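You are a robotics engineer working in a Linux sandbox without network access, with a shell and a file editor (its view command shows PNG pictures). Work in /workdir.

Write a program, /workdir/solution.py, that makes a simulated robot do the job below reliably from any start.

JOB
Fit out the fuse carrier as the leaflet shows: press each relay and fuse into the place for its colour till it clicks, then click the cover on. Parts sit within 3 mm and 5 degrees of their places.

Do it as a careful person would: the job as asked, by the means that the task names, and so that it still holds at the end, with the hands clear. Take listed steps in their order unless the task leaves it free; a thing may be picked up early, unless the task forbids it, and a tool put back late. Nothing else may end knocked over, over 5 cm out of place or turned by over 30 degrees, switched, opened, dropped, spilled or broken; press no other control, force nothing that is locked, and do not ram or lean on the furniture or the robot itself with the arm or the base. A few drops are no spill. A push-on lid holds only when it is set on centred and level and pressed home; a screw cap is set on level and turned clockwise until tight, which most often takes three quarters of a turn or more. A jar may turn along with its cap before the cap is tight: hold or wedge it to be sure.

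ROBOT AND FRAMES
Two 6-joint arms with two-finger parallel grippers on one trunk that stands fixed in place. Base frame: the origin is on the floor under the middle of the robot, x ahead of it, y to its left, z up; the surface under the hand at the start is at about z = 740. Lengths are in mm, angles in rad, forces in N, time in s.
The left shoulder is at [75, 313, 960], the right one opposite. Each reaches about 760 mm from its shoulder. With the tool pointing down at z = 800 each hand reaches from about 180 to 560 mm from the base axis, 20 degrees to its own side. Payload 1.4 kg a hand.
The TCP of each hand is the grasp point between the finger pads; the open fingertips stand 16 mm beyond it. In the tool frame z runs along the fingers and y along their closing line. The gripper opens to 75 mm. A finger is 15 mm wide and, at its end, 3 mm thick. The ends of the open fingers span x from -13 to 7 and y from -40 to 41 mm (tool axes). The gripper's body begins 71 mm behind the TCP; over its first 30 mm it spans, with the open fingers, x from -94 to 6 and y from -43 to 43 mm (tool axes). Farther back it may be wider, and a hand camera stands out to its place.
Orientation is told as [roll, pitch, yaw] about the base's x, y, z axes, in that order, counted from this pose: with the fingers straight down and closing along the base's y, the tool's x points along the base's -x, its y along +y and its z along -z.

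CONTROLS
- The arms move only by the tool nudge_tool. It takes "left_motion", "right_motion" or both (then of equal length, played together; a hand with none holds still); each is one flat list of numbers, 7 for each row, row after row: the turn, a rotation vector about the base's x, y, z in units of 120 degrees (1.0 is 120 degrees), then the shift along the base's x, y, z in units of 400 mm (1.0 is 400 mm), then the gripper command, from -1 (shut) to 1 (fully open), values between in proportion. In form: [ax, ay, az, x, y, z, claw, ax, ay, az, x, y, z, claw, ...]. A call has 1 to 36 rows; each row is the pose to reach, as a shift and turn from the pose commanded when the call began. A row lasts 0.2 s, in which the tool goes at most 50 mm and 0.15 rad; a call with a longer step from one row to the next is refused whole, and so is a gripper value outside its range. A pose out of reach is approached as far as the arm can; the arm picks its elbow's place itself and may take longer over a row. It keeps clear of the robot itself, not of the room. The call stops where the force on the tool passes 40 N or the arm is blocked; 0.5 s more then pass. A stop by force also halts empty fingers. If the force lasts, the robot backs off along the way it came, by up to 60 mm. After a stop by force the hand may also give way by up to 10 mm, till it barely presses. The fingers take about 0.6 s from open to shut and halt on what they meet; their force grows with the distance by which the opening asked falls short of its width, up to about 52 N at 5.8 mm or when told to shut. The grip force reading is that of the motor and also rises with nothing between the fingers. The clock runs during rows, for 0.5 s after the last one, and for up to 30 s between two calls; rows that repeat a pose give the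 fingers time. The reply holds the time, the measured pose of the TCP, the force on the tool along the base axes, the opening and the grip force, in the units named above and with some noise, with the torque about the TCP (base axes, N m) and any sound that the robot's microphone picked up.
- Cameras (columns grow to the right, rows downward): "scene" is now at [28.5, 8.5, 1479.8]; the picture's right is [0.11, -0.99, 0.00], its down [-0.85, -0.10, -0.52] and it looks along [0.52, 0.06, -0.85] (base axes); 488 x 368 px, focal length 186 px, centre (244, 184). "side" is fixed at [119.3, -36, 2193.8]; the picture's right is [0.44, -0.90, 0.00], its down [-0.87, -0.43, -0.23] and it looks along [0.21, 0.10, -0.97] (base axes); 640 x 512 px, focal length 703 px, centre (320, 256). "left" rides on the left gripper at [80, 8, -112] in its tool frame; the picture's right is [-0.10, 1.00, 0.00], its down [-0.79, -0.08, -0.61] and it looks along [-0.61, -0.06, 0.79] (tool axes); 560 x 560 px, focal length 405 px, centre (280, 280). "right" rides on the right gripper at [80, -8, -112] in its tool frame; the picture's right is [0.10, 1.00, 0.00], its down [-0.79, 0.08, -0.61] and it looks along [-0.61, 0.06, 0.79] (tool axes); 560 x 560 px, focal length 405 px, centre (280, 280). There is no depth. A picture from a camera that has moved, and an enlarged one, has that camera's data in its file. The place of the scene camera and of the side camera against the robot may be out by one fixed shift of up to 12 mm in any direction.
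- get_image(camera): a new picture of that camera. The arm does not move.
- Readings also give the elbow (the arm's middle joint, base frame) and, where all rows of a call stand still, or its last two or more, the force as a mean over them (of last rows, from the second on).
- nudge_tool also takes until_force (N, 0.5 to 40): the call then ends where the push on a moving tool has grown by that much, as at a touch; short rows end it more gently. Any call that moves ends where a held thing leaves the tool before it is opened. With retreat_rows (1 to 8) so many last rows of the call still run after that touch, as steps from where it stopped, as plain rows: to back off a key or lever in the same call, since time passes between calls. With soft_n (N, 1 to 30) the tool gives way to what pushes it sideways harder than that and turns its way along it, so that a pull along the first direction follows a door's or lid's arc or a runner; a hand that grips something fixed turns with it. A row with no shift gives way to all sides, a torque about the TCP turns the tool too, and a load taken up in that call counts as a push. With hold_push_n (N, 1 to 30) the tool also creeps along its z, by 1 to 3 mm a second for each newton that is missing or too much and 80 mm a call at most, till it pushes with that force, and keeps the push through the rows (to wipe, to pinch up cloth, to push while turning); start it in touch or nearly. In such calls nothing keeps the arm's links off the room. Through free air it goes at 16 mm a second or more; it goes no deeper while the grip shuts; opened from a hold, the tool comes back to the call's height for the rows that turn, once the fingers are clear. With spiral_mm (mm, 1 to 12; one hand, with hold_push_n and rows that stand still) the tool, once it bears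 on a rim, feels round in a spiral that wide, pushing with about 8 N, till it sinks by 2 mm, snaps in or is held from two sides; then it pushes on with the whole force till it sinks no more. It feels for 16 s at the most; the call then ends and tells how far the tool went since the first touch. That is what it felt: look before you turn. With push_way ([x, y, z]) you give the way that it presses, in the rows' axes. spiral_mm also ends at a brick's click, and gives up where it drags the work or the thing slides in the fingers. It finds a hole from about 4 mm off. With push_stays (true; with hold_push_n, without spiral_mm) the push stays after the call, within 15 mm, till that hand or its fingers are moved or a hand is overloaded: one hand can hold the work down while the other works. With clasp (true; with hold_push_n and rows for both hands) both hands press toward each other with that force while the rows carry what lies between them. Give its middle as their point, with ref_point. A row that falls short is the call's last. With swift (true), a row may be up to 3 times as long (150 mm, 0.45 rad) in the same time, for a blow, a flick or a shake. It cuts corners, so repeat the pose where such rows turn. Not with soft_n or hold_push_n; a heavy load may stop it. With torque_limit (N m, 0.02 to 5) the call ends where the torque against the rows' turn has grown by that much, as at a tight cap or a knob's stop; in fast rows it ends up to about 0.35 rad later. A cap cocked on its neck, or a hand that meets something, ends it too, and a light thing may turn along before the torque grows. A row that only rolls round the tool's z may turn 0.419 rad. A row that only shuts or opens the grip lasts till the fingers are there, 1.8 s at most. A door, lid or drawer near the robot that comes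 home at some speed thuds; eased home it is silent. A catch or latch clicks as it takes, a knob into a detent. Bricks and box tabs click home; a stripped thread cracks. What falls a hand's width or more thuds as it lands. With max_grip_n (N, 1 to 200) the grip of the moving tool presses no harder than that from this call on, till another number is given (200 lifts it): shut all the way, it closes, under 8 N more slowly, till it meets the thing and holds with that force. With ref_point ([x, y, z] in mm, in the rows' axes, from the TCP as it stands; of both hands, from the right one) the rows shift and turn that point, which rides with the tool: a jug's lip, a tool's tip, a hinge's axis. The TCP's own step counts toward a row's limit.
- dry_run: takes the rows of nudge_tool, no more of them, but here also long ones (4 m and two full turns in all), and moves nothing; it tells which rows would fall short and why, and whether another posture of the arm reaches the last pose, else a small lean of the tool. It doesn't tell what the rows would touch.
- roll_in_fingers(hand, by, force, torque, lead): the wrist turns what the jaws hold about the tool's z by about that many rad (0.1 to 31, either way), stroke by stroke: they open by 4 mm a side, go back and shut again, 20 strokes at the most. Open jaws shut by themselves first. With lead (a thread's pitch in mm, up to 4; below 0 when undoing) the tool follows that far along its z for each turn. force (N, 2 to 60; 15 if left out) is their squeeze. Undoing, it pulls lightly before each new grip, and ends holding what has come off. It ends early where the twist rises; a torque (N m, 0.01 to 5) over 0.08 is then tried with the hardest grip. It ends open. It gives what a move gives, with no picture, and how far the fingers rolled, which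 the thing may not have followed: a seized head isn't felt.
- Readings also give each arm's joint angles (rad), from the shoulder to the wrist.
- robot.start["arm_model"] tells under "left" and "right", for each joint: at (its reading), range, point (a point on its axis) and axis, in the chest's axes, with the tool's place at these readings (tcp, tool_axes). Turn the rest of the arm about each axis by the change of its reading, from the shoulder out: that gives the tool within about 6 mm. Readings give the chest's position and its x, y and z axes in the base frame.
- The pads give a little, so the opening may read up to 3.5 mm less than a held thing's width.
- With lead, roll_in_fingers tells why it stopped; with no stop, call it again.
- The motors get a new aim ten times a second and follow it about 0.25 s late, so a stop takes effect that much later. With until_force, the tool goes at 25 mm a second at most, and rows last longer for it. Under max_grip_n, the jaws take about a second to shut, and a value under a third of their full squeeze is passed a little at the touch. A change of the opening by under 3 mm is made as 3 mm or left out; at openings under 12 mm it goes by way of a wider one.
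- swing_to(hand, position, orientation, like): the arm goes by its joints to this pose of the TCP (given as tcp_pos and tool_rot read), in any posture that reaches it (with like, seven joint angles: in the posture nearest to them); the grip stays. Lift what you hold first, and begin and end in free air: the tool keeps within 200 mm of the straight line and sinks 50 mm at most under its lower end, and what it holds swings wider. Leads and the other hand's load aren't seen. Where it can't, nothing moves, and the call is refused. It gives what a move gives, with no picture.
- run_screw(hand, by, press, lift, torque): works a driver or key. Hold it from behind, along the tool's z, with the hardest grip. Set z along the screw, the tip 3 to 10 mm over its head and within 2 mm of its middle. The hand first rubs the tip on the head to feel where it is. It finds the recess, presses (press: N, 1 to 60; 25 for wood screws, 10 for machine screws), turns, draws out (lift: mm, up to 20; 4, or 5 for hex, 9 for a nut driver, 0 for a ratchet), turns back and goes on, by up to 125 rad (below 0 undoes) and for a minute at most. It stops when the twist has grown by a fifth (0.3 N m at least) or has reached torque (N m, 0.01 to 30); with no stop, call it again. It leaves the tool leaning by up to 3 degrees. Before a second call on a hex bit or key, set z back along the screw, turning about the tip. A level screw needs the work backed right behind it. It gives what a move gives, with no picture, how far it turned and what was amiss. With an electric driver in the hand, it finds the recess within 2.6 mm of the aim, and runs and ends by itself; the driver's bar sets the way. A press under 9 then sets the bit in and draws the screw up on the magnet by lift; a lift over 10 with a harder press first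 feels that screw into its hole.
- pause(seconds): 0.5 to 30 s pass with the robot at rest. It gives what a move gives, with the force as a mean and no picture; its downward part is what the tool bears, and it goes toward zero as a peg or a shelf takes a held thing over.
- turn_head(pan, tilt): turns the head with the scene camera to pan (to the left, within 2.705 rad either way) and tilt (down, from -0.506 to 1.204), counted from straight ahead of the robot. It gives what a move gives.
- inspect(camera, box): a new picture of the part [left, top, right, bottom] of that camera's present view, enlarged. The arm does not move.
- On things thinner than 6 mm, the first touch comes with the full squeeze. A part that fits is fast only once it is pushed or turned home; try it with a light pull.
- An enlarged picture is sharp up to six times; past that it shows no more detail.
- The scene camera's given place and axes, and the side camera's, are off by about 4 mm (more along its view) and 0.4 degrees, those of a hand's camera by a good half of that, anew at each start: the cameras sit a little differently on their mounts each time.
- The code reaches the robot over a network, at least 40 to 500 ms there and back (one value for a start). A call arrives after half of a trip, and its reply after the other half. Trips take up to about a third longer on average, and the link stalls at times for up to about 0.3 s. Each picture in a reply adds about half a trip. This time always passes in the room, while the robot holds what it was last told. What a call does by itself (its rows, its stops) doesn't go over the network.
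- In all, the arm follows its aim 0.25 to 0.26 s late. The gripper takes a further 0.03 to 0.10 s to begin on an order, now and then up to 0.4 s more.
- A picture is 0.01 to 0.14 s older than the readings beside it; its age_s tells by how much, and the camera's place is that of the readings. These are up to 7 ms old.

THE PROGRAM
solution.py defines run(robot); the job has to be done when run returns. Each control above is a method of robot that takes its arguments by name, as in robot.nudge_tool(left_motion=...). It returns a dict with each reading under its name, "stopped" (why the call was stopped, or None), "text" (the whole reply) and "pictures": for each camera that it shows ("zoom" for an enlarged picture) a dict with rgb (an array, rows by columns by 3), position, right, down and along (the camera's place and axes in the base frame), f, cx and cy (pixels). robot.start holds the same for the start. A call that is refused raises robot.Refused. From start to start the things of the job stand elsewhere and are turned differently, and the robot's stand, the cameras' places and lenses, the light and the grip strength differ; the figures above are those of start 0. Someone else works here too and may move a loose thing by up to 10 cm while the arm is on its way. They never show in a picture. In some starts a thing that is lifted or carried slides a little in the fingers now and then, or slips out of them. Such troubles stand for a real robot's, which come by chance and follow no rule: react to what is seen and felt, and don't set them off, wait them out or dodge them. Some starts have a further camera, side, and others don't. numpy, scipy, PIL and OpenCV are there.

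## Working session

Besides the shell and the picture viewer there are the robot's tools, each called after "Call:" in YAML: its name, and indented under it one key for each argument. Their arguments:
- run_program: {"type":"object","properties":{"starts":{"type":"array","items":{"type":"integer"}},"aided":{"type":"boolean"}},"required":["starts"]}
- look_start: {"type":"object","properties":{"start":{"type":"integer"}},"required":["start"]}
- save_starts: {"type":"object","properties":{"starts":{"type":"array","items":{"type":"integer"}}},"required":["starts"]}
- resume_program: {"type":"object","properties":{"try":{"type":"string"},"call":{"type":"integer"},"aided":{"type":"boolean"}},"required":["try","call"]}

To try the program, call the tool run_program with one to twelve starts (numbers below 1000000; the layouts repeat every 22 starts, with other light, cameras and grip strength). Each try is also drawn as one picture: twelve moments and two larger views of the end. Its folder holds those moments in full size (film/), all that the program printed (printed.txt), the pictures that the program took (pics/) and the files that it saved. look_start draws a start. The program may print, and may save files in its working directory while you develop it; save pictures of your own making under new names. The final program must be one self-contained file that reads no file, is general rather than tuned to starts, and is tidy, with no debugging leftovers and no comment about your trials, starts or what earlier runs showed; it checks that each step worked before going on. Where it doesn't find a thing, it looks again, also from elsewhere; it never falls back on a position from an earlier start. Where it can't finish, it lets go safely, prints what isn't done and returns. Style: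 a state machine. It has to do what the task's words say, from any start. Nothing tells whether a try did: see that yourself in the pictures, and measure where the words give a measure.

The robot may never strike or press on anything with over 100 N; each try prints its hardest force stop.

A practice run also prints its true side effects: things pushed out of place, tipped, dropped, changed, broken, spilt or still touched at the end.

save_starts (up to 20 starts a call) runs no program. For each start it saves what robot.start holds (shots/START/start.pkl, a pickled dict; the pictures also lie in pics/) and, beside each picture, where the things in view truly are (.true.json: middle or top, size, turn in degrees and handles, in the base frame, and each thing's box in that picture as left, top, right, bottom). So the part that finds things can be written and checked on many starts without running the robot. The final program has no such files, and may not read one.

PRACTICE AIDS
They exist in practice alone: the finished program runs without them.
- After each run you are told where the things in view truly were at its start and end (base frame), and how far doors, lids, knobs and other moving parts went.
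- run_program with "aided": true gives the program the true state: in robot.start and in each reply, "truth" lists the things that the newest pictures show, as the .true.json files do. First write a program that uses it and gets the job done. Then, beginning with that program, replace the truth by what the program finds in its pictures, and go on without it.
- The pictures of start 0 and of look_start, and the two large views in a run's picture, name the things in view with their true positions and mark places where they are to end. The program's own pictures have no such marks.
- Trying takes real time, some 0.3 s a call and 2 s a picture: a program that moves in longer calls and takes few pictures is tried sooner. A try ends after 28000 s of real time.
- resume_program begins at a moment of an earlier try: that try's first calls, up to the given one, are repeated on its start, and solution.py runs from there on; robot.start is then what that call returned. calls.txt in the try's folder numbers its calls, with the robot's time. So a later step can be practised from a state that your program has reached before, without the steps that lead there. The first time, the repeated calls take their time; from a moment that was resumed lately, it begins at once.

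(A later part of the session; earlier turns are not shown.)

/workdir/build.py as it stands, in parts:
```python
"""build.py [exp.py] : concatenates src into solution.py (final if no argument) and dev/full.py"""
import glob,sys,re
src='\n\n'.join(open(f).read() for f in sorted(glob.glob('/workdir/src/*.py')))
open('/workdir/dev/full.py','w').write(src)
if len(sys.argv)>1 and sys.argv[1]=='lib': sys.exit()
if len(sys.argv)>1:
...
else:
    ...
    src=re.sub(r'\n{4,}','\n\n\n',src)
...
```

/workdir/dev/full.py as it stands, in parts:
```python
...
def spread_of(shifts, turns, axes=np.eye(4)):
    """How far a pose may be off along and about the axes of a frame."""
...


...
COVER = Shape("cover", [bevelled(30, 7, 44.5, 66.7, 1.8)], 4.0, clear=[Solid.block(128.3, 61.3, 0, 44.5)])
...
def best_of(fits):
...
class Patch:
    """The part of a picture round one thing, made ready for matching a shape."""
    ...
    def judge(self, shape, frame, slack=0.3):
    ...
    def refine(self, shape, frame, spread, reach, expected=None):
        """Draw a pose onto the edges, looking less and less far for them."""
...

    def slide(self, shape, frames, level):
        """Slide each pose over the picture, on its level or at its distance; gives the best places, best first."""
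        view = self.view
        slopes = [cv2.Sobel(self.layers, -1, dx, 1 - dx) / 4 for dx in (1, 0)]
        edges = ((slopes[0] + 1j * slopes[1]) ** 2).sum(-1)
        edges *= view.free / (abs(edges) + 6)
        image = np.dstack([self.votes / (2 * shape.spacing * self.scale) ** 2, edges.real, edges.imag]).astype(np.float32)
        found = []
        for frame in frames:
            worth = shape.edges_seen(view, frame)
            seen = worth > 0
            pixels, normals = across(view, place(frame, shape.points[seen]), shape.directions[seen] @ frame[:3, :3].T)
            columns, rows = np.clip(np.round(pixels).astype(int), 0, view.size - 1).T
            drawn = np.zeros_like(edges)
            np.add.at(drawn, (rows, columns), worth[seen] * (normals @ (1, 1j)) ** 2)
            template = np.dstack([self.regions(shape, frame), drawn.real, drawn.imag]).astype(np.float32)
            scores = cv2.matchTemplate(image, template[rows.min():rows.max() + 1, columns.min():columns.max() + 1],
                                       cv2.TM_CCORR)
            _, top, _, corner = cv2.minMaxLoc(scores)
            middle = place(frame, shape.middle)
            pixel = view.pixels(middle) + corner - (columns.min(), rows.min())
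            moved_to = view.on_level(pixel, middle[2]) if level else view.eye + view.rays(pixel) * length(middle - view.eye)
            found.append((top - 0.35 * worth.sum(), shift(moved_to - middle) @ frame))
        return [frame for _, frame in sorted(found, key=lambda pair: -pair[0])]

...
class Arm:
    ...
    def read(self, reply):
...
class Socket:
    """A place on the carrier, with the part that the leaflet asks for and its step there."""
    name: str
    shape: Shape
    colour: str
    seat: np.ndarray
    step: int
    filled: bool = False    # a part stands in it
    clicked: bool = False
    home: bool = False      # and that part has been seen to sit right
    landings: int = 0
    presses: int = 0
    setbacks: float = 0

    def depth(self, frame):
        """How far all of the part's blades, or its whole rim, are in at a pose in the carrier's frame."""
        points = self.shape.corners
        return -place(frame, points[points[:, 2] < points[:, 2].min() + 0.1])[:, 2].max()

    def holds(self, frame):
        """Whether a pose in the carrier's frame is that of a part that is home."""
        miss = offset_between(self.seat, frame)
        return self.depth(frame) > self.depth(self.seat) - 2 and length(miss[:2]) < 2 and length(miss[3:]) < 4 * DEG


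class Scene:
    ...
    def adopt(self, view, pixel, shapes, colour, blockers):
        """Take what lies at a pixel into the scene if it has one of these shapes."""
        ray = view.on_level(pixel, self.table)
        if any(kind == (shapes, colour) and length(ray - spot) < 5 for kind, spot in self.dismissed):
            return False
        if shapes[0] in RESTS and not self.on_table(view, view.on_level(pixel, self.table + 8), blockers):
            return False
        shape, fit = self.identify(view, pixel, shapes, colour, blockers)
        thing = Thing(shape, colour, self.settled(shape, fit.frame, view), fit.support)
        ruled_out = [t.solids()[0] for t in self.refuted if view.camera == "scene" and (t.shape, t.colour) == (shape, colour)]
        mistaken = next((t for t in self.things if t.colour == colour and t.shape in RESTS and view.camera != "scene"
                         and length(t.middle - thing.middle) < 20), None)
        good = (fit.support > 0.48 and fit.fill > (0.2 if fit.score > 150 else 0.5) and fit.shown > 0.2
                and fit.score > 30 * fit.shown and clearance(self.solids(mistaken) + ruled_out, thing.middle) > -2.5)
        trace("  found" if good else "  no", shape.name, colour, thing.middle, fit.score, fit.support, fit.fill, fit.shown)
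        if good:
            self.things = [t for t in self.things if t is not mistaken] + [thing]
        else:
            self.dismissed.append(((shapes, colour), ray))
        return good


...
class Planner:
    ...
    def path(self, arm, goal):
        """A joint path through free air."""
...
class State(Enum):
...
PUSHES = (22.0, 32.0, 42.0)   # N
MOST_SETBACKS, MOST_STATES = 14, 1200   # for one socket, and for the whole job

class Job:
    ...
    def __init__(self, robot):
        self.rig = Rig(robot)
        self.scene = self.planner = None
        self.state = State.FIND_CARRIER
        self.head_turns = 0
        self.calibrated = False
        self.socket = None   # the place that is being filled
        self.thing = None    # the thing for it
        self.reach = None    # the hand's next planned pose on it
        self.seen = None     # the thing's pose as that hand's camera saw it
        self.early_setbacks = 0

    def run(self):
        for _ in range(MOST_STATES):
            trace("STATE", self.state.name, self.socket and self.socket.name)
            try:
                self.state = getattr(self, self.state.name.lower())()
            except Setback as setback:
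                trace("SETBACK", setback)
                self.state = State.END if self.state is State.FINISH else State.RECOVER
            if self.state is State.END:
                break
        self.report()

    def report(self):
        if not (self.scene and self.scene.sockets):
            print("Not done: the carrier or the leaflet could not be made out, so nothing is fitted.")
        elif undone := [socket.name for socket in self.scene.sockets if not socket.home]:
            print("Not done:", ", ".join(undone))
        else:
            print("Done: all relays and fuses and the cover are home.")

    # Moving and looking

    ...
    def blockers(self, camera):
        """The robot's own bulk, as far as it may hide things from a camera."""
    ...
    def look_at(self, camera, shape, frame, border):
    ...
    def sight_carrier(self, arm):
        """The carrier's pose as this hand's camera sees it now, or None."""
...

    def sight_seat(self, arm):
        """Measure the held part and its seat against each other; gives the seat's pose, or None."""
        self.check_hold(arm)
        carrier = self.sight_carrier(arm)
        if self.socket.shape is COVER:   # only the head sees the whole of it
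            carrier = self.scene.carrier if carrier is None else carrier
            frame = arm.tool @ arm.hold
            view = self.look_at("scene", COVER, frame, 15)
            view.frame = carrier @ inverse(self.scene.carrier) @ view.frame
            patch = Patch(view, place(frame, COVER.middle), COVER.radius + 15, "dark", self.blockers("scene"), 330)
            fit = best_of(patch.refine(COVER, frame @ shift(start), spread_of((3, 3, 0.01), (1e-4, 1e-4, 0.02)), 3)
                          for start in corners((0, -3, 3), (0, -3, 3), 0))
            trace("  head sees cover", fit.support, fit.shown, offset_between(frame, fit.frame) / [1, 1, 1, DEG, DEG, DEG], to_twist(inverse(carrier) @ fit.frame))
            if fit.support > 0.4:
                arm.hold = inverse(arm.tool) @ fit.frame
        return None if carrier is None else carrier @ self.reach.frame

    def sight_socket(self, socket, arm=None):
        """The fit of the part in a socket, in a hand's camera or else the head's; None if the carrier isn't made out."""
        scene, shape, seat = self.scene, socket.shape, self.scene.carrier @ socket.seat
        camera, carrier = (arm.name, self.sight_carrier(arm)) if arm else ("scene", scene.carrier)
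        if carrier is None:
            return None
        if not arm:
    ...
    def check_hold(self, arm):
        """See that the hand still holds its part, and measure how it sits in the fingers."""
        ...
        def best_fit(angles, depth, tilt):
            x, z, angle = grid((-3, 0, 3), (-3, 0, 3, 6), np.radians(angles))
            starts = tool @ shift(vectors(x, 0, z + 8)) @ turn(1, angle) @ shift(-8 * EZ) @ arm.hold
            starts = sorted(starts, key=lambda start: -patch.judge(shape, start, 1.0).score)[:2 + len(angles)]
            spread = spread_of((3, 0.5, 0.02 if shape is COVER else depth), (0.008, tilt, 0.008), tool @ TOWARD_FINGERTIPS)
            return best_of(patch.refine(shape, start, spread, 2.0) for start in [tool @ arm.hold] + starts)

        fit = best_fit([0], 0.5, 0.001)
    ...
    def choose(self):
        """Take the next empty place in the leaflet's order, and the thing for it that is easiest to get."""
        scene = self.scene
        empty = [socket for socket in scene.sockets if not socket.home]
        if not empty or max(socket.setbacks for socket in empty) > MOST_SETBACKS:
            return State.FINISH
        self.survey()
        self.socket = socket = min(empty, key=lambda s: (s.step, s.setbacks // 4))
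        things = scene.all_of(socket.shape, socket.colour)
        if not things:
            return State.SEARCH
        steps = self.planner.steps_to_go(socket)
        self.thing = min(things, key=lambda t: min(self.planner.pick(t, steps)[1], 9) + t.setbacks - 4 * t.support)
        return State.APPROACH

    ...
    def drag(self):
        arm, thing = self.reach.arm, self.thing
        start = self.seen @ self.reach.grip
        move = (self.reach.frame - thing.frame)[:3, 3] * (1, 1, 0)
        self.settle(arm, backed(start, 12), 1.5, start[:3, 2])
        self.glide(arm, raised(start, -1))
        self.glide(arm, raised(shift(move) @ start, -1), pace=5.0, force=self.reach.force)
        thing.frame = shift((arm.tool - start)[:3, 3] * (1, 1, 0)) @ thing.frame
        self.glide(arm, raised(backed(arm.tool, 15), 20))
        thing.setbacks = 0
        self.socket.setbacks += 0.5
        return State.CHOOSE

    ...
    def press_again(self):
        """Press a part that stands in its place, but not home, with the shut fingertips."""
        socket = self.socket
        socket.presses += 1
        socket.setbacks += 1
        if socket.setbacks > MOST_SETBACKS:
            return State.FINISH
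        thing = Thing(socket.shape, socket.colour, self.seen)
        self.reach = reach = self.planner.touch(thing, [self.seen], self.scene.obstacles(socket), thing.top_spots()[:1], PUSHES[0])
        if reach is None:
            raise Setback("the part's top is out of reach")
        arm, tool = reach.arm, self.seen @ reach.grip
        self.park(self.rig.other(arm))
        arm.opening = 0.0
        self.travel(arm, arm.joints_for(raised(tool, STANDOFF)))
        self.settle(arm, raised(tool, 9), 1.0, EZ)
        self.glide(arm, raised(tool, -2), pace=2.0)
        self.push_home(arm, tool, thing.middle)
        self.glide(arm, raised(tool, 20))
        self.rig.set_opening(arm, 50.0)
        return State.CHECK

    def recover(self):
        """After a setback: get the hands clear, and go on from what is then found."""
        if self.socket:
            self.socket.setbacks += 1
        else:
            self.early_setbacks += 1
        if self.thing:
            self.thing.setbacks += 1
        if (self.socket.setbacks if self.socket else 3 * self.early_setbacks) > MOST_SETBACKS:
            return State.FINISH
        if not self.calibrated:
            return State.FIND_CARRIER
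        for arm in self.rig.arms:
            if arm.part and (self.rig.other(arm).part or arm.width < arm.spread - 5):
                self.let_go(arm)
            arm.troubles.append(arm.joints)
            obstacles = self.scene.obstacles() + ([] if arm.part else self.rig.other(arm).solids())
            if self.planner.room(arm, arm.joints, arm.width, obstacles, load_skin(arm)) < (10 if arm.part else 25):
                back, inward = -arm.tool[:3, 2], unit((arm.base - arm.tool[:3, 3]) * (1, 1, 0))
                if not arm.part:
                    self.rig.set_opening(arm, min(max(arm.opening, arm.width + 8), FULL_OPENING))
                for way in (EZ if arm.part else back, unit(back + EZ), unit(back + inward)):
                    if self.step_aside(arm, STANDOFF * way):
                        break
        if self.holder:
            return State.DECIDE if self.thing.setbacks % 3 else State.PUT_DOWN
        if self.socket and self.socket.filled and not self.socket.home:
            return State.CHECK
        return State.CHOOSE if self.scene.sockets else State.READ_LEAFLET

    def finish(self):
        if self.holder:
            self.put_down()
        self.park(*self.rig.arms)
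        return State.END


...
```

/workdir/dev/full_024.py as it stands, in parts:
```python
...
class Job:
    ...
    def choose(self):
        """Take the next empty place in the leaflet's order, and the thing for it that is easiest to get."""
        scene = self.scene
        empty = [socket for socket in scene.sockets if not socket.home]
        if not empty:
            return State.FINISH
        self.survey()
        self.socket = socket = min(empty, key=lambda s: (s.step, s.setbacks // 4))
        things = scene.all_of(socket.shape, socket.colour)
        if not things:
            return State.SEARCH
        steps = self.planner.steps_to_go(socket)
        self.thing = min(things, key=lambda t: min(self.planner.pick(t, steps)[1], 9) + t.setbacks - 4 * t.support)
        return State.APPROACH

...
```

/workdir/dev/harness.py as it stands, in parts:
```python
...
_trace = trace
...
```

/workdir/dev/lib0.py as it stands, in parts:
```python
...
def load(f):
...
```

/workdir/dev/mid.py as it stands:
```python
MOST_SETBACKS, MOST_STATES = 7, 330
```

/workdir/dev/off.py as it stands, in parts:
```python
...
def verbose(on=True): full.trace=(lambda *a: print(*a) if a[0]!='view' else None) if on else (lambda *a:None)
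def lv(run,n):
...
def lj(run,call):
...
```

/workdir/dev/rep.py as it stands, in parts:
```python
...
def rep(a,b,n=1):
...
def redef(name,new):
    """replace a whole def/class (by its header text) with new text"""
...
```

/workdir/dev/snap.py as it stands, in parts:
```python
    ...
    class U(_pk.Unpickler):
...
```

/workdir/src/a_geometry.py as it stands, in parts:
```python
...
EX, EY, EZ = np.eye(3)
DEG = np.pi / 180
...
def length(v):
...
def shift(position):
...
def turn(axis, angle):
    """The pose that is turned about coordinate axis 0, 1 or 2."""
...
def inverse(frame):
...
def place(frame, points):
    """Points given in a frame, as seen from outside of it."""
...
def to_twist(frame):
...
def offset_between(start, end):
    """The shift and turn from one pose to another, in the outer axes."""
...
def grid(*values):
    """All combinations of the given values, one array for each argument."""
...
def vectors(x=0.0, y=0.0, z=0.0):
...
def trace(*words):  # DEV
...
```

```bash
cd /workdir/dev && cat > e1.py <<'E'
from rep import *
rep('''    def slide(self, shape, frames, level):''','''    def choose(self, shape, expected, rivals, spread, reach, most):
        """The best fit from an expected pose and from the most promising of its rivals."""
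        rivals = sorted(rivals, key=lambda frame: -self.judge(shape, frame, reach / 2).score)[:most]
        return best_of(self.refine(shape, frame, spread, reach) for frame in [expected] + rivals)

    def slide(self, shape, frames, level):''')
redef('def sight_seat','''
    def sight_seat(self, arm):
        """Measure the held part and its seat against each other; gives the seat's pose, or None."""
        self.check_hold(arm)
        carrier = self.sight_carrier(arm)
        if self.socket.shape is COVER:
            carrier = self.scene.carrier if carrier is None else carrier
            self.sight_cover(arm, carrier)
        return None if carrier is None else carrier @ self.reach.frame

    def sight_cover(self, arm, carrier):
        """Measure the held cover against the carrier with the head's camera, which alone sees the whole of it."""
        frame = arm.tool @ arm.hold
        view = self.look_at("scene", COVER, frame, 15)
        view.frame = carrier @ inverse(self.scene.carrier) @ view.frame
        patch = Patch(view, place(frame, COVER.middle), COVER.radius + 15, "dark", self.blockers("scene"), 330)
        *move, roll, pitch = grid(*[(-3, 0, 3)] * 3, *[(-0.045, 0, 0.045)] * 2)
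        rivals = frame @ shift(vectors(*move) + COVER.middle) @ turn(0, roll) @ turn(1, pitch) @ shift(-COVER.middle)
        fit = patch.choose(COVER, frame, rivals, spread_of((3, 3, 1), 0.02), 3.0, 8)
        trace("  head sees cover", fit.support, fit.shown, offset_between(frame, fit.frame) / [1, 1, 1, DEG, DEG, DEG], to_twist(inverse(carrier) @ fit.frame))
        if fit.support > 0.4:
            arm.hold = inverse(arm.tool) @ fit.frame
''')
rep('''            x, z, angle = grid((-3, 0, 3), (-3, 0, 3, 6), np.radians(angles))
            starts = tool @ shift(vectors(x, 0, z + 8)) @ turn(1, angle) @ shift(-8 * EZ) @ arm.hold
            starts = sorted(starts, key=lambda start: -patch.judge(shape, start, 1.0).score)[:2 + len(angles)]
''','''            x, z, angle = grid((-3, 0, 3), 0 if shape is COVER else (-3, 0, 3, 6), np.radians(angles))
            rivals = tool @ shift(vectors(x, 0, z + 8)) @ turn(1, angle) @ shift(-8 * EZ) @ arm.hold
''')
rep('''            return best_of(patch.refine(shape, start, spread, 2.0) for start in [tool @ arm.hold] + starts)
''','''            return patch.choose(shape, tool @ arm.hold, rivals, spread, 2.0, 2 + len(angles))
''')
rep("and length(t.middle - thing.middle) < 20), None)","and length(t.middle - thing.middle) < 30), None)")
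rep("MOST_SETBACKS, MOST_STATES = 14, 1200   # for one socket, and for the whole job","MOST_EFFORT, SETBACK_EFFORT = 200, 7   # the states that one socket may take, and how many a setback counts for")
rep("        self.early_setbacks = 0\n","        self.effort = Counter()\n        self.last_setback = None\n")
redef('def run(self):','''
    def run(self):
        while self.state is not State.END:
            trace("STATE", self.state.name, self.socket and self.socket.name)
            self.effort[self.socket] += 1
            try:
                self.state = getattr(self, self.state.name.lower())()
                if self.effort[self.socket] > MOST_EFFORT and self.state not in (State.PRESS, State.END):
                    self.state = State.FINISH
            except Setback as setback:
                trace("SETBACK", setback)
                self.last_setback = str(setback)
                self.effort[self.socket] += SETBACK_EFFORT
                self.state = State.RECOVER if self.effort[self.socket] < 1.25 * MOST_EFFORT else State.END
        self.report()
''')
redef('def report(self):','''
    def report(self):
        sockets = self.scene.sockets if self.scene else []
        if sockets and all(socket.home for socket in sockets):
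            print("Done: all relays and fuses and the cover are home.")
        else:
            undone = ", ".join(socket.name for socket in sockets if not socket.home) or "all relays and fuses, cover"
            print(f"Not done: {undone}. Last trouble: {self.last_setback or 'no headway'}.")
''')
rep("if not empty or max(socket.setbacks for socket in empty) > MOST_SETBACKS:","if not empty:")
rep("(s.step, s.setbacks // 4)","(s.step, self.effort[s] // 60)")
rep("        self.socket.setbacks += 0.5\n","",2)
rep('''        socket.setbacks += 1
        if socket.setbacks > MOST_SETBACKS:
            return State.FINISH
''','')
rep('''        if self.socket:
            self.socket.setbacks += 1
        else:
            self.early_setbacks += 1
''','')
rep('''        if (self.socket.setbacks if self.socket else 3 * self.early_setbacks) > MOST_SETBACKS:
            return State.FINISH
''','')
rep("    presses: int = 0\n    setbacks: float = 0\n","    presses: int = 0\n")
rep('''    def finish(self):
''','''    def finish(self):
        """Lay down what is still held, and take the hands away."""
''')
E
python e1.py; head -30 ../src/a_geometry.py; cat harness.py snap.py res.py | cut -c1-240; grep -n "setbacks" ../src/*.py | cut -c1-150
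```

```text
"""Fit out a fuse carrier with two arms: relays, then fuses, then the cover.

The print on the carrier serves as the target on which both arms and the head
camera are calibrated. A part that lies on its side is picked up by one hand
and taken over from its top by the other, which sets it into its place under
the eye of its own camera and presses it home.

Lengths are in mm and angles in rad. A pose is a 4 x 4 matrix.
"""
import contextlib
import itertools
from dataclasses import dataclass, replace
from enum import Enum, auto

import cv2
import numpy as np
from scipy.ndimage import grey_erosion, map_coordinates
from scipy.optimize import least_squares
from scipy.spatial import ConvexHull
from scipy.spatial.distance import cdist
from scipy.spatial.transform import Rotation

# ---------------------------------------------------------------- geometry

EX, EY, EZ = np.eye(3)
DEG = np.pi / 180


def unit(v):
    return v / np.maximum(np.linalg.norm(v, axis=-1, keepdims=True), 1e-12)
import pickle as _pk, time as _time, os as _os
np.set_printoptions(precision=2, suppress=True, linewidth=250)
_LOG = open('log.txt', 'w'); _N = [0]; _T0 = _time.time(); _CALLS = [0]; _TRUTH = [None]
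_os.makedirs('views', exist_ok=True)
def trace(*w):
    if w and isinstance(w[0], str) and w[0] == 'view':
        v, rig = w[1:]; _N[0] += 1; v.n = _N[0]
        d = dict(v.__dict__); d['rgb'] = cv2.imencode('.png', np.clip(v.rgb[..., ::-1]*.8, 0, 255).round().astype(np.uint8), [cv2.IMWRITE_PNG_COMPRESSION, 1])[1]
        if v.free is not None: d['free'] = cv2.imencode('.png', v.free)[1]
        d['arms'] = {a.name: dict(joints=a.joints, drift=a.drift, tool=a.tool, width=a.width, hold=a.hold, mount=a.mount) for a in rig.arms}
        d['gain'] = 1.25; d['truth'] = _TRUTH[0]; d['call'] = _CALLS[0]
        _pk.dump(d, open(f'views/{_N[0]:04d}.pkl', 'wb')); return
    s = ' '.join(f'{x:.2f}' if isinstance(x, (float, np.floating)) else ' '.join(str(x).split()) if isinstance(x, np.ndarray) else str(x) for x in w)
    print(f'c{_CALLS[0]} v{_N[0]} {_time.time()-_T0:.0f}s {s}', file=_LOG, flush=True)
_call = Rig.call
def _logged(self, control, **k):
    _CALLS[0] += 1
    r = _call(self, control, **k)
    _TRUTH[0] = r.get('truth', _TRUTH[0])
    x = [l for l in r['text'].split('\n') if not l.startswith(('left_', 'right_', 't:', 'chest', 'head', 'right joints', 'left joints', 'stopped in', 'stops so far'))]
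    if x and control not in ('inspect', 'get_image'): trace('  TEXT', ' | '.join(x)[:300])
    return r
Rig.call = _logged

import traceback as _tb, gzip as _gz, types as _ty
_os.makedirs('states', exist_ok=True)
_MOVES = open('moves.pkl', 'wb')
_send = Rig.send
def _sent(self, arm, aims, **k):
    q0, a0, parts = arm.joints, arm.aim, None
    r = _send(self, arm, aims, **k)
    _pk.dump(dict(call=_CALLS[0], arm=arm.name, q0=q0, aim0=a0, aims=np.array(aims), q1=arm.joints, stopped=r, parts=parts, force=arm.force, torque=arm.torque, width=arm.width, opening=arm.opening, t=self.reply['t'], goal=getattr(arm, 'goal
    arm.goal = None
    return r
Rig.send = _sent
_follow = Rig.follow
def _followed(self, arm, path, *a, **k):
    arm.goal = np.atleast_2d(path)[-1]
    return _follow(self, arm, path, *a, **k)
Rig.follow = _followed
SNAP
_trace = trace
def trace(*w):
    if w and isinstance(w[0], str) and w[0] == 'STATE' and JOB.calibrated:
        save_job(f'states/{_CALLS[0]:04d}_{w[1]}.pkl', JOB, globals())
        w += (f't={JOB.rig.reply["t"]:.0f}',)
    _trace(*w)

def resumed(robot, path):
    job = load_job(path, robot, globals()); globals()['JOB'] = job
    name = _os.path.basename(path)[:-4]
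    _CALLS[0] = int(name[:4]); job.state = State[name[5:]]
    _TRUTH[0] = robot.start.get('truth')
    return job

def finish_job(job):
    try: job.run()
    except Exception:
        trace('CRASH', _tb.format_exc()); raise

def run(robot):
    job = Job(robot); globals()['JOB'] = job
    finish_job(job)

import pickle as _pk
def _named(G):
    d = {k: v for k, v in G.items() if isinstance(v, (type, G['Shape'])) and not k.startswith('_') and (not isinstance(v, type) or v.__module__ == G['Job'].__module__)}
    d.update({f'RACK{i}': r for i, r in enumerate(G['RACKS'])}); d.update({f'State.{s.name}': s for s in G['State']})
    return d
def save_job(path, job, G):
    ids = {id(v): k for k, v in _named(G).items()}; ids[id(job.rig.robot)] = 'robot'
    def make(cls): pass
    class P(_pk.Pickler):
        def persistent_id(self, o):
            if id(o) in ids: return ids[id(o)]
            if isinstance(o, np.ndarray) and o.ndim == 3 and o.shape[2] == 3 and o.size > 3e5:
                return ('img', o.dtype.str, cv2.imencode('.jpg', np.clip(o * .8, 0, 255).astype(np.uint8), [cv2.IMWRITE_JPEG_QUALITY, 60])[1].tobytes())
    P(open(path, 'wb')).dump(job)
def load_job(path, robot, G):
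    named = _named(G); named['robot'] = robot
    class U(_pk.Unpickler):
        def persistent_load(self, k):
            if isinstance(k, tuple): return np.clip(cv2.imdecode(np.frombuffer(k[2], np.uint8), 1) * 1.25, 0, 255).astype(k[1])
            return named[k]
    return U(open(path, 'rb')).load()
def run(robot):
    job = resumed(robot, '/workdir/runs/026_start3/states/0235_APPROACH.pkl')
    job.scene.dismissed.clear(); job.state = State.CHOOSE
    globals()['MOST_STATES'] = 9
    finish_job(job)
../src/j_scene.py:20:    setbacks: int = 0
../src/l_job.py:328:        self.thing = min(things, key=lambda t: min(self.planner.pick(t, steps)[1], 9) + t.setbacks - 4 * t.support)
../src/l_job.py:355:            if reach is None or thing.setbacks >= 3:
../src/l_job.py:390:        thing.setbacks = 0
../src/l_job.py:474:        thing.frame, thing.setbacks = frame, 0
../src/l_job.py:584:            self.thing.setbacks += 1
../src/l_job.py:600:            return State.DECIDE if self.thing.setbacks % 3 else State.PUT_DOWN
```

```bash
cd /workdir/dev && cat > e2.py <<'E'
from rep import *
rep("import itertools\n","import itertools\nfrom collections import Counter\n")
rep("            except Setback as setback:\n                trace(\"SETBACK\"","            except (Setback, ValueError, cv2.error) as setback:   # the latter two come of a picture with nothing to fit\n                trace(\"SETBACK\"")
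E
python e2.py
echo "MOST_EFFORT = 110" > mid.py
python - <<'E'
s=open('snap.py').read()
s=s.replace("    return U(open(path, 'rb')).load()","    job = U(open(path, 'rb')).load()\n    job.__dict__.setdefault('effort', G['Counter']()); job.__dict__.setdefault('last_setback', None)\n    return job")
open('snap.py','w').write(s)
s=open('harness.py').read()
s=s.replace("    _trace(*w)\n","    if w and isinstance(w[0], str) and w[0] == 'SETBACK' and not isinstance(w[1], Setback): _trace('CRASH', _tb.format_exc())\n    _trace(*w)\n")
open('harness.py','w').write(s)
E
cd .. && python build.py lib && python build.py dev/mid.py && cd dev && cat > w2.py <<'E'
from off import *
import os
run='028_start13'
for l in open(f'/workdir/runs/{run}/log.txt'):
    if 'head sees cover' in l:
        n=int(l.split()[1][1:]); v=lv(run,n)
        st=[os.path.basename(f)[:-4] for f in sorted(glob.glob(f'/workdir/runs/{run}/states/*')) if int(os.path.basename(f)[:4])<v.call][-1]
        job=lj(run,st); arm=job.holder
        for a in job.rig.arms: a.joints,a.drift,a.hold=(v.arms[a.name][x] for x in ('joints','drift','hold'))
        job.look_at=lambda *a: v
        verbose(); t=time.time(); job.sight_cover(arm,job.scene.carrier); print(l.strip(), time.time()-t, [t['tilt'] for t in v.truth if 'cover' in t['name']])
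E
python w2.py; df -h /workdir | tail -1; du -sh /workdir/runs
```

```text
  head sees cover 0.7562917087975053 0.5394687294015258 [-2.34 -3.09  3.04 -2.69 -1.64  1.14] [ 2.75 -4.   10.29  0.08  0.02 -3.13]
c986 v222 1074s   head sees cover 0.64 0.54 [-1.23 -2.07 -0. 0. 0. 0.87] [ 2.04 -2.67 7.24 -0. -0. -3.14] 0.9779293537139893 [3]
  head sees cover 0.6110611183820215 0.5772138204903128 [-6.44  0.4  -2.99 -1.84  2.32  0.4 ] [ -2.23  -7.93 -12.87  -0.02   0.07   3.13]
c997 v225 1097s   head sees cover 0.57 0.56 [-3.9 2.25 0.02 0. 0. -0.22] [-3.55 -5.71 -9.5 0.01 -0. 3.12] 0.9721219539642334 [2]
  head sees cover 0.7957487553218507 0.6774285557096081 [-0.59  1.37 -0.03  0.24 -0.83  0.26] [-0.82  0.42 15.    0.01 -0.    0.01]
c1055 v234 1172s   head sees cover 0.77 0.68 [-0.87 0.18 0. -0. -0. 0.14] [-0.91 -0.14 15.22 -0. -0. 0.01] 0.9962859153747559 [0]
/dev/vda        252G  8.2G   74G  11% /
6.6G	/workdir/runs
```

Call:
run_program:
  starts: [15,16,17,18,19,20]
  aided: true

```text
start 15: the program ran to its end; ended at 2077 s after 1299 calls; force stops 0; side effects: none; picture: runs/029_start15/film.png
truly, at the start (base frame, mm): blade fuse middle [299.0, 386.0, 744.0], turned -118.0 degrees; blade fuse middle [484.0, 339.0, 750.0], turned 99.0 degrees; blade fuse middle [309.0, 167.0, 744.0], turned -141.0 degrees; blade fuse middle [551.0, 374.0, 744.0], turned -145.0 degrees; blade fuse middle [332.0, 560.0, 744.0], turned 90.0 degrees; blade fuse middle [393.0, 334.0, 748.0], turned 99.0 degrees; blade fuse middle [545.0, 438.0, 744.0], turned -114.0 degrees; blade fuse middle [565.0, 279.0, 744.0], turned -11.0 degrees; relay middle [611.0, 129.0, 752.0], turned 46.0 degrees; relay middle [309.0, 104.0, 752.0], turned 65.0 degrees;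 relay middle [302.0, -105.0, 752.0], turned -75.0 degrees; relay middle [382.0, -17.0, 752.0], turned 36.0 degrees; fuse cover middle [687.0, -144.0, 773.0], turned 54.0 degrees; relay rack middle [472.0, -128.0, 750.0], turned -81.0 degrees; fuse rack middle [415.0, 440.0, 750.0], turned -81.0 degrees
truly, at the end (base frame, mm): blade fuse middle [442.0, 271.0, 785.0], turned -81.0 degrees; blade fuse middle [473.0, 77.0, 785.0], turned -81.0 degrees; blade fuse middle [451.0, 215.0, 785.0], turned -81.0 degrees; blade fuse middle [455.0, 188.0, 785.0], turned -81.0 degrees; blade fuse middle [459.0, 160.0, 785.0], turned -81.0 degrees; blade fuse middle [464.0, 132.0, 785.0], turned -81.0 degrees; blade fuse middle [469.0, 105.0, 785.0], turned -81.0 degrees; blade fuse middle [446.0, 243.0, 785.0], turned -81.0 degrees; relay middle [514.0, 155.0, 789.0], turned 100.0 degrees; relay middle [505.0, 210.0, 789.0], turned 99.0 degrees; relay middle [496.0, 265.0, 789.0], turned 100.0 degrees; relay middle [523.0, 99.0, 789.0], turned 100.0 degrees; fuse cover middle [483.0, 178.0, 806.0], turned 99.0 degrees; fuse rack middle [415.0, 440.0, 750.0], turned -81.0 degrees
Done: all relays and fuses and the cover are home.

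start 16: the program ran to its end; ended at 1724 s after 1213 calls; force stops 0; side effects: none; picture: runs/029_start16/film.png
truly, at the start (base frame, mm): blade fuse middle [666.0, 364.0, 744.0], turned -20.0 degrees; blade fuse middle [367.0, 202.0, 744.0], turned -162.0 degrees; blade fuse middle [453.0, 49.0, 744.0], turned -127.0 degrees; blade fuse middle [384.0, -41.0, 744.0], turned -176.0 degrees; blade fuse middle [633.0, -43.0, 747.0], turned -1.0 degrees; blade fuse middle [334.0, 61.0, 744.0], turned -25.0 degrees; blade fuse middle [522.0, 187.0, 749.0], turned 89.0 degrees; blade fuse middle [674.0, 39.0, 744.0], turned -129.0 degrees; relay middle [579.0, -388.0, 758.0], turned 2.0 degrees; relay middle [406.0, -114.0, 752.0], turned -144.0 degrees; relay middle [403.0, -334.0, 752.0], turned -72.0 degrees; relay middle [425.0, 151.0, 752.0], turned -173.0 degrees; fuse cover middle [760.0, -352.0, 773.0], turned 74.0 degrees; relay rack middle [553.0, -268.0, 750.0], turned -59.0 degrees; fuse rack middle [525.0, 296.0, 750.0], turned -91.0 degrees
truly, at the end (base frame, mm): blade fuse middle [518.0, -16.0, 785.0], turned 89.0 degrees; blade fuse middle [520.0, 96.0, 785.0], turned 89.0 degrees; blade fuse middle [519.0, 68.0, 785.0], turned 89.0 degrees; blade fuse middle [519.0, 40.0, 785.0], turned -91.0 degrees; blade fuse middle [518.0, 12.0, 785.0], turned 89.0 degrees; blade fuse middle [520.0, 124.0, 785.0], turned -91.0 degrees; blade fuse middle [517.0, -44.0, 785.0], turned -91.0 degrees; blade fuse middle [516.0, -72.0, 785.0], turned -91.0 degrees; relay middle [571.0, -3.0, 789.0], turned 89.0 degrees; relay middle [572.0, 53.0, 789.0], turned 88.0 degrees; relay middle [573.0, 109.0, 789.0], turned 89.0 degrees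; relay middle [569.0, -59.0, 789.0], turned 89.0 degrees; fuse cover middle [544.0, 26.0, 806.0], turned 89.0 degrees
Done: all relays and fuses and the cover are home.

start 17: the program ran to its end; ended at 1673 s after 1102 calls; force stops 0; side effects: none; picture: runs/029_start17/film.png
truly, at the start (base frame, mm): blade fuse middle [512.0, 273.0, 744.0], turned 91.0 degrees; blade fuse middle [546.0, 32.0, 750.0], turned -120.0 degrees; blade fuse middle [381.0, -93.0, 744.0], turned 73.0 degrees; blade fuse middle [403.0, 8.0, 744.0], turned -132.0 degrees; blade fuse middle [305.0, 59.0, 744.0], turned 72.0 degrees; blade fuse middle [656.0, 19.0, 744.0], turned 176.0 degrees; blade fuse middle [353.0, 38.0, 744.0], turned 79.0 degrees; blade fuse middle [628.0, -45.0, 744.0], turned -71.0 degrees; relay middle [541.0, -209.0, 755.0], turned 177.0 degrees; relay middle [256.0, -264.0, 752.0], turned -132.0 degrees; relay middle [325.0, -554.0, 752.0], turned 32.0 degrees; relay middle [331.0, -177.0, 752.0], turned -60.0 degrees; fuse cover middle [497.0, -493.0, 773.0], turned 72.0 degrees; relay rack middle [351.0, -388.0, 750.0], turned -102.0 degrees; fuse rack middle [506.0, 161.0, 750.0], turned -102.0 degrees
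truly, at the end (base frame, mm): blade fuse middle [468.0, -7.0, 785.0], turned 78.0 degrees; blade fuse middle [463.0, -34.0, 785.0], turned 78.0 degrees; blade fuse middle [457.0, -61.0, 785.0], turned 78.0 degrees; blade fuse middle [433.0, -171.0, 785.0], turned 78.0 degrees; blade fuse middle [445.0, -116.0, 785.0], turned 78.0 degrees; blade fuse middle [439.0, -143.0, 785.0], turned -102.0 degrees; blade fuse middle [451.0, -89.0, 785.0], turned 78.0 degrees; blade fuse middle [427.0, -198.0, 785.0], turned 78.0 degrees; relay middle [494.0, -141.0, 789.0], turned 78.0 degrees; relay middle [506.0, -86.0, 789.0], turned -102.0 degrees; relay middle [517.0, -31.0, 789.0], turned -102.0 degrees; relay middle [481.0, -195.0, 789.0], turned 77.0 degrees; fuse cover middle [473.0, -108.0, 806.0], turned -102.0 degrees; relay rack middle [351.0, -388.0, 750.0], turned -102.0 degrees
Done: all relays and fuses and the cover are home.

start 18: the program ran to its end; ended at 1483 s after 1041 calls; force stops 0; side effects: none; picture: runs/029_start18/film.png
truly, at the start (base frame, mm): blade fuse middle [340.0, 30.0, 744.0], turned -117.0 degrees; blade fuse middle [563.0, 288.0, 744.0], turned 162.0 degrees; blade fuse middle [616.0, 203.0, 744.0], turned -139.0 degrees; blade fuse middle [424.0, 35.0, 748.0], turned -179.0 degrees; blade fuse middle [463.0, 161.0, 744.0], turned 25.0 degrees; blade fuse middle [592.0, 364.0, 744.0], turned -127.0 degrees; blade fuse middle [331.0, 247.0, 744.0], turned -136.0 degrees; blade fuse middle [637.0, 58.0, 744.0], turned -120.0 degrees; relay middle [345.0, -41.0, 752.0], turned 84.0 degrees; relay middle [372.0, -412.0, 752.0], turned -7.0 degrees; relay middle [351.0, -217.0, 752.0], turned 57.0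 degrees; relay middle [352.0, 90.0, 752.0], turned 73.0 degrees; fuse cover middle [680.0, -366.0, 773.0], turned 104.0 degrees; relay rack middle [452.0, -313.0, 750.0], turned -89.0 degrees; fuse rack middle [475.0, 258.0, 750.0], turned -89.0 degrees
truly, at the end (base frame, mm): blade fuse middle [478.0, 86.0, 785.0], turned 91.0 degrees; blade fuse middle [478.0, 58.0, 785.0], turned -89.0 degrees; blade fuse middle [479.0, 30.0, 785.0], turned -89.0 degrees; blade fuse middle [481.0, -82.0, 785.0], turned -89.0 degrees; blade fuse middle [480.0, -26.0, 785.0], turned -89.0 degrees; blade fuse middle [481.0, -54.0, 785.0], turned 91.0 degrees; blade fuse middle [479.0, 2.0, 785.0], turned 91.0 degrees; blade fuse middle [482.0, -110.0, 785.0], turned 91.0 degrees; relay middle [533.0, -39.0, 789.0], turned -89.0 degrees; relay middle [532.0, 17.0, 789.0], turned 92.0 degrees; relay middle [531.0, 73.0, 789.0], turned 91.0 degrees; relay middle [534.0, -95.0, 789.0], turned -89.0 degrees; fuse cover middle [505.0, -12.0, 806.0], turned 91.0 degrees; relay rack middle [452.0, -313.0, 750.0], turned -89.0 degrees
Done: all relays and fuses and the cover are home.

start 19: the program ran to its end; ended at 1838 s after 1025 calls; force stops 0; side effects: none; picture: runs/029_start19/film.png
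truly, at the start (base frame, mm): blade fuse middle [256.0, 165.0, 744.0], turned -134.0 degrees; blade fuse middle [252.0, 341.0, 744.0], turned -142.0 degrees; blade fuse middle [616.0, 218.0, 744.0], turned 11.0 degrees; blade fuse middle [529.0, 297.0, 750.0], turned 34.0 degrees; blade fuse middle [593.0, 307.0, 744.0], turned -24.0 degrees; blade fuse middle [587.0, 443.0, 744.0], turned -126.0 degrees; blade fuse middle [321.0, 307.0, 744.0], turned 114.0 degrees; blade fuse middle [474.0, 565.0, 744.0], turned -47.0 degrees; relay middle [322.0, 184.0, 752.0], turned 29.0 degrees; relay middle [344.0, -299.0, 752.0], turned 98.0 degrees; relay middle [248.0, -134.0, 752.0], turned 128.0 degrees; relay middle [437.0, -335.0, 752.0], turned 156.0 degrees; fuse cover middle [690.0, -245.0, 773.0], turned -173.0 degrees; fuse rack middle [426.0, 406.0, 750.0], turned -84.0 degrees; relay rack middle [455.0, -165.0, 750.0], turned -84.0 degrees
truly, at the end (base frame, mm): blade fuse middle [460.0, 95.0, 785.0], turned -84.0 degrees; blade fuse middle [466.0, 40.0, 785.0], turned -84.0 degrees; blade fuse middle [450.0, 179.0, 785.0], turned 96.0 degrees; blade fuse middle [463.0, 68.0, 785.0], turned 96.0 degrees; blade fuse middle [457.0, 123.0, 785.0], turned -84.0 degrees; blade fuse middle [444.0, 235.0, 785.0], turned 96.0 degrees; blade fuse middle [454.0, 151.0, 785.0], turned 96.0 degrees; blade fuse middle [447.0, 207.0, 785.0], turned 96.0 degrees; relay middle [511.0, 115.0, 789.0], turned -83.0 degrees; relay middle [505.0, 171.0, 789.0], turned 96.0 degrees; relay middle [498.0, 227.0, 789.0], turned 96.0 degrees; relay middle [517.0, 60.0, 789.0], turned 97.0 degrees; fuse cover middle [481.0, 140.0, 806.0], turned -83.0 degrees; fuse rack middle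 [426.0, 406.0, 750.0], turned -84.0 degrees
Done: all relays and fuses and the cover are home.

start 20: the program ran to its end; ended at 1570 s after 1082 calls; force stops 0; side effects: none; picture: runs/029_start20/film.png
truly, at the start (base frame, mm): blade fuse middle [572.0, 214.0, 750.0], turned 10.0 degrees; blade fuse middle [632.0, 157.0, 744.0], turned -53.0 degrees; blade fuse middle [327.0, 36.0, 744.0], turned -165.0 degrees; blade fuse middle [280.0, 266.0, 744.0], turned 130.0 degrees; blade fuse middle [609.0, 300.0, 744.0], turned 91.0 degrees; blade fuse middle [392.0, -40.0, 744.0], turned 58.0 degrees; blade fuse middle [576.0, 282.0, 744.0], turned 170.0 degrees; blade fuse middle [578.0, 371.0, 744.0], turned 58.0 degrees; relay middle [613.0, -396.0, 752.0], turned 37.0 degrees; relay middle [651.0, 25.0, 752.0], turned -73.0 degrees; relay middle [342.0, -362.0, 752.0], turned 89.0 degrees; relay middle [367.0, -197.0, 752.0], turned -82.0 degrees; fuse cover middle [724.0, -266.0, 773.0], turned 101.0 degrees; fuse rack middle [454.0, 321.0, 750.0], turned -80.0 degrees; relay rack middle [523.0, -246.0, 750.0], turned -80.0 degrees
truly, at the end (base frame, mm): blade fuse middle [509.0, 14.0, 785.0], turned 100.0 degrees; blade fuse middle [520.0, -41.0, 785.0], turned -80.0 degrees; blade fuse middle [494.0, 97.0, 785.0], turned 100.0 degrees; blade fuse middle [499.0, 69.0, 785.0], turned -80.0 degrees; blade fuse middle [504.0, 42.0, 785.0], turned 100.0 degrees; blade fuse middle [484.0, 152.0, 785.0], turned 100.0 degrees; blade fuse middle [515.0, -13.0, 785.0], turned -80.0 degrees; blade fuse middle [489.0, 125.0, 785.0], turned 100.0 degrees; relay middle [559.0, 38.0, 789.0], turned 100.0 degrees; relay middle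 [549.0, 93.0, 789.0], turned -80.0 degrees; relay middle [538.0, 148.0, 789.0], turned 102.0 degrees; relay middle [569.0, -17.0, 789.0], turned 101.0 degrees; fuse cover middle [527.0, 60.0, 806.0], turned 100.0 degrees
Done: all relays and fuses and the cover are home.
```

```bash
cd /workdir; dev/sm 029 | sed -E 's/ [A-Z][0-9]@[0-9]+:ag(Pag)?Hs\.pc//g'; grep -h leaflet runs/029*/log.txt | grep "\['" | cut -c1-200
```

```text
029_start15  K2@181:agHs..pc K3@251:agPagHs..pc F4@644:agPagPagHs.pc F5@738:agPagHs......pc F7@928:agPagHs..pc F8@1015:a[c1021 the thing is out of reach]agPagHs.pcV cover@1132:ag[c1142 the fingers don't get down round the thing]a[c1168 the thing isn't where it was]?agPags.pc$ 1542s
029_start16  K2@178:agHs..pc K4@304:ags.pc F2@404:agPagHs....pc F5@617:a[c635 the thing's pose stays unclear]ag[c667 the thing doesn't come up]?a[c698 the thing is hidden from here]aD?aD?aDagH[c832 no clear path]H[c835 =]Hs.pc F8@1039:aDaDagPagHs.pcV cover@1184:ags.p!c$ 1295s
029_start17  K2@191:a[c194 the thing isn't where it was]agPagHs.pc K4@353:agPags.pc F2@458:aDaDagPagHs.pc F6@774:aDagH[c808 no clear path]Hs.pc F8@916:aDaDaDagPagHs.pcV cover@1076:ags.pc$ 1251s
029_start18  K2@171:ags.pc K4@284:agHPags.pc F3@487:agPa[c509 the thing isn't where it was]agHs..pc F5@646:aDagPagHs.pc F7@795:aDaDagHs.pc F8@899:aDaDagHs.pcV cover@1013:ags.pc$ 1101s
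029_start19  K1@117:ags.pc F2@419:agHs.p!!!cRc F3@496:agPagHs..p!!!cRc F4@599:agHs...pc F5@670:a[c673 the thing isn't where it was]agPagHs.pcV cover@980:ags...pc$ 1292s
029_start20  K1@117:agPags.pc K2@170:aDa[c198 the thing isn't where it was]a[c218 =]?aDagPags.pc F2@495:agHs......pc F5@710:a[c713 =]aDagHs.pc F6@809:aDagPagHs.pc F8@969:agH<the arm can't ><the arm can't >s.pcV F5@1019:R!!!cV cover@1057:ags.pc$ 1208s
c104 v31 135s leaflet 0.98 0.74 ['black', 'yellow', 'black', 'blue', 'green', 'yellow', 'red', 'orange', 'blue', 'green', 'orange', 'yellow']
c107 v31 128s leaflet 0.98 0.72 ['black', 'yellow', 'black', 'blue', 'green', 'yellow', 'red', 'orange', 'blue', 'green', 'orange', 'yellow']
c107 v32 140s leaflet 0.98 0.75 ['black', 'yellow', 'black', 'blue', 'green', 'yellow', 'red', 'orange', 'blue', 'green', 'orange', 'yellow']
c104 v31 126s leaflet 0.97 0.75 ['black', 'yellow', 'black', 'blue', 'green', 'yellow', 'red', 'orange', 'blue', 'green', 'orange', 'yellow']
c104 v31 139s leaflet 0.98 0.68 ['black', 'yellow', 'black', 'blue', 'green', 'yellow', 'red', 'orange', 'blue', 'green', 'orange', 'yellow']
c104 v31 126s leaflet 0.97 0.75 ['black', 'yellow', 'black', 'blue', 'green', 'yellow', 'red', 'orange', 'blue', 'green', 'orange', 'yellow']
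```

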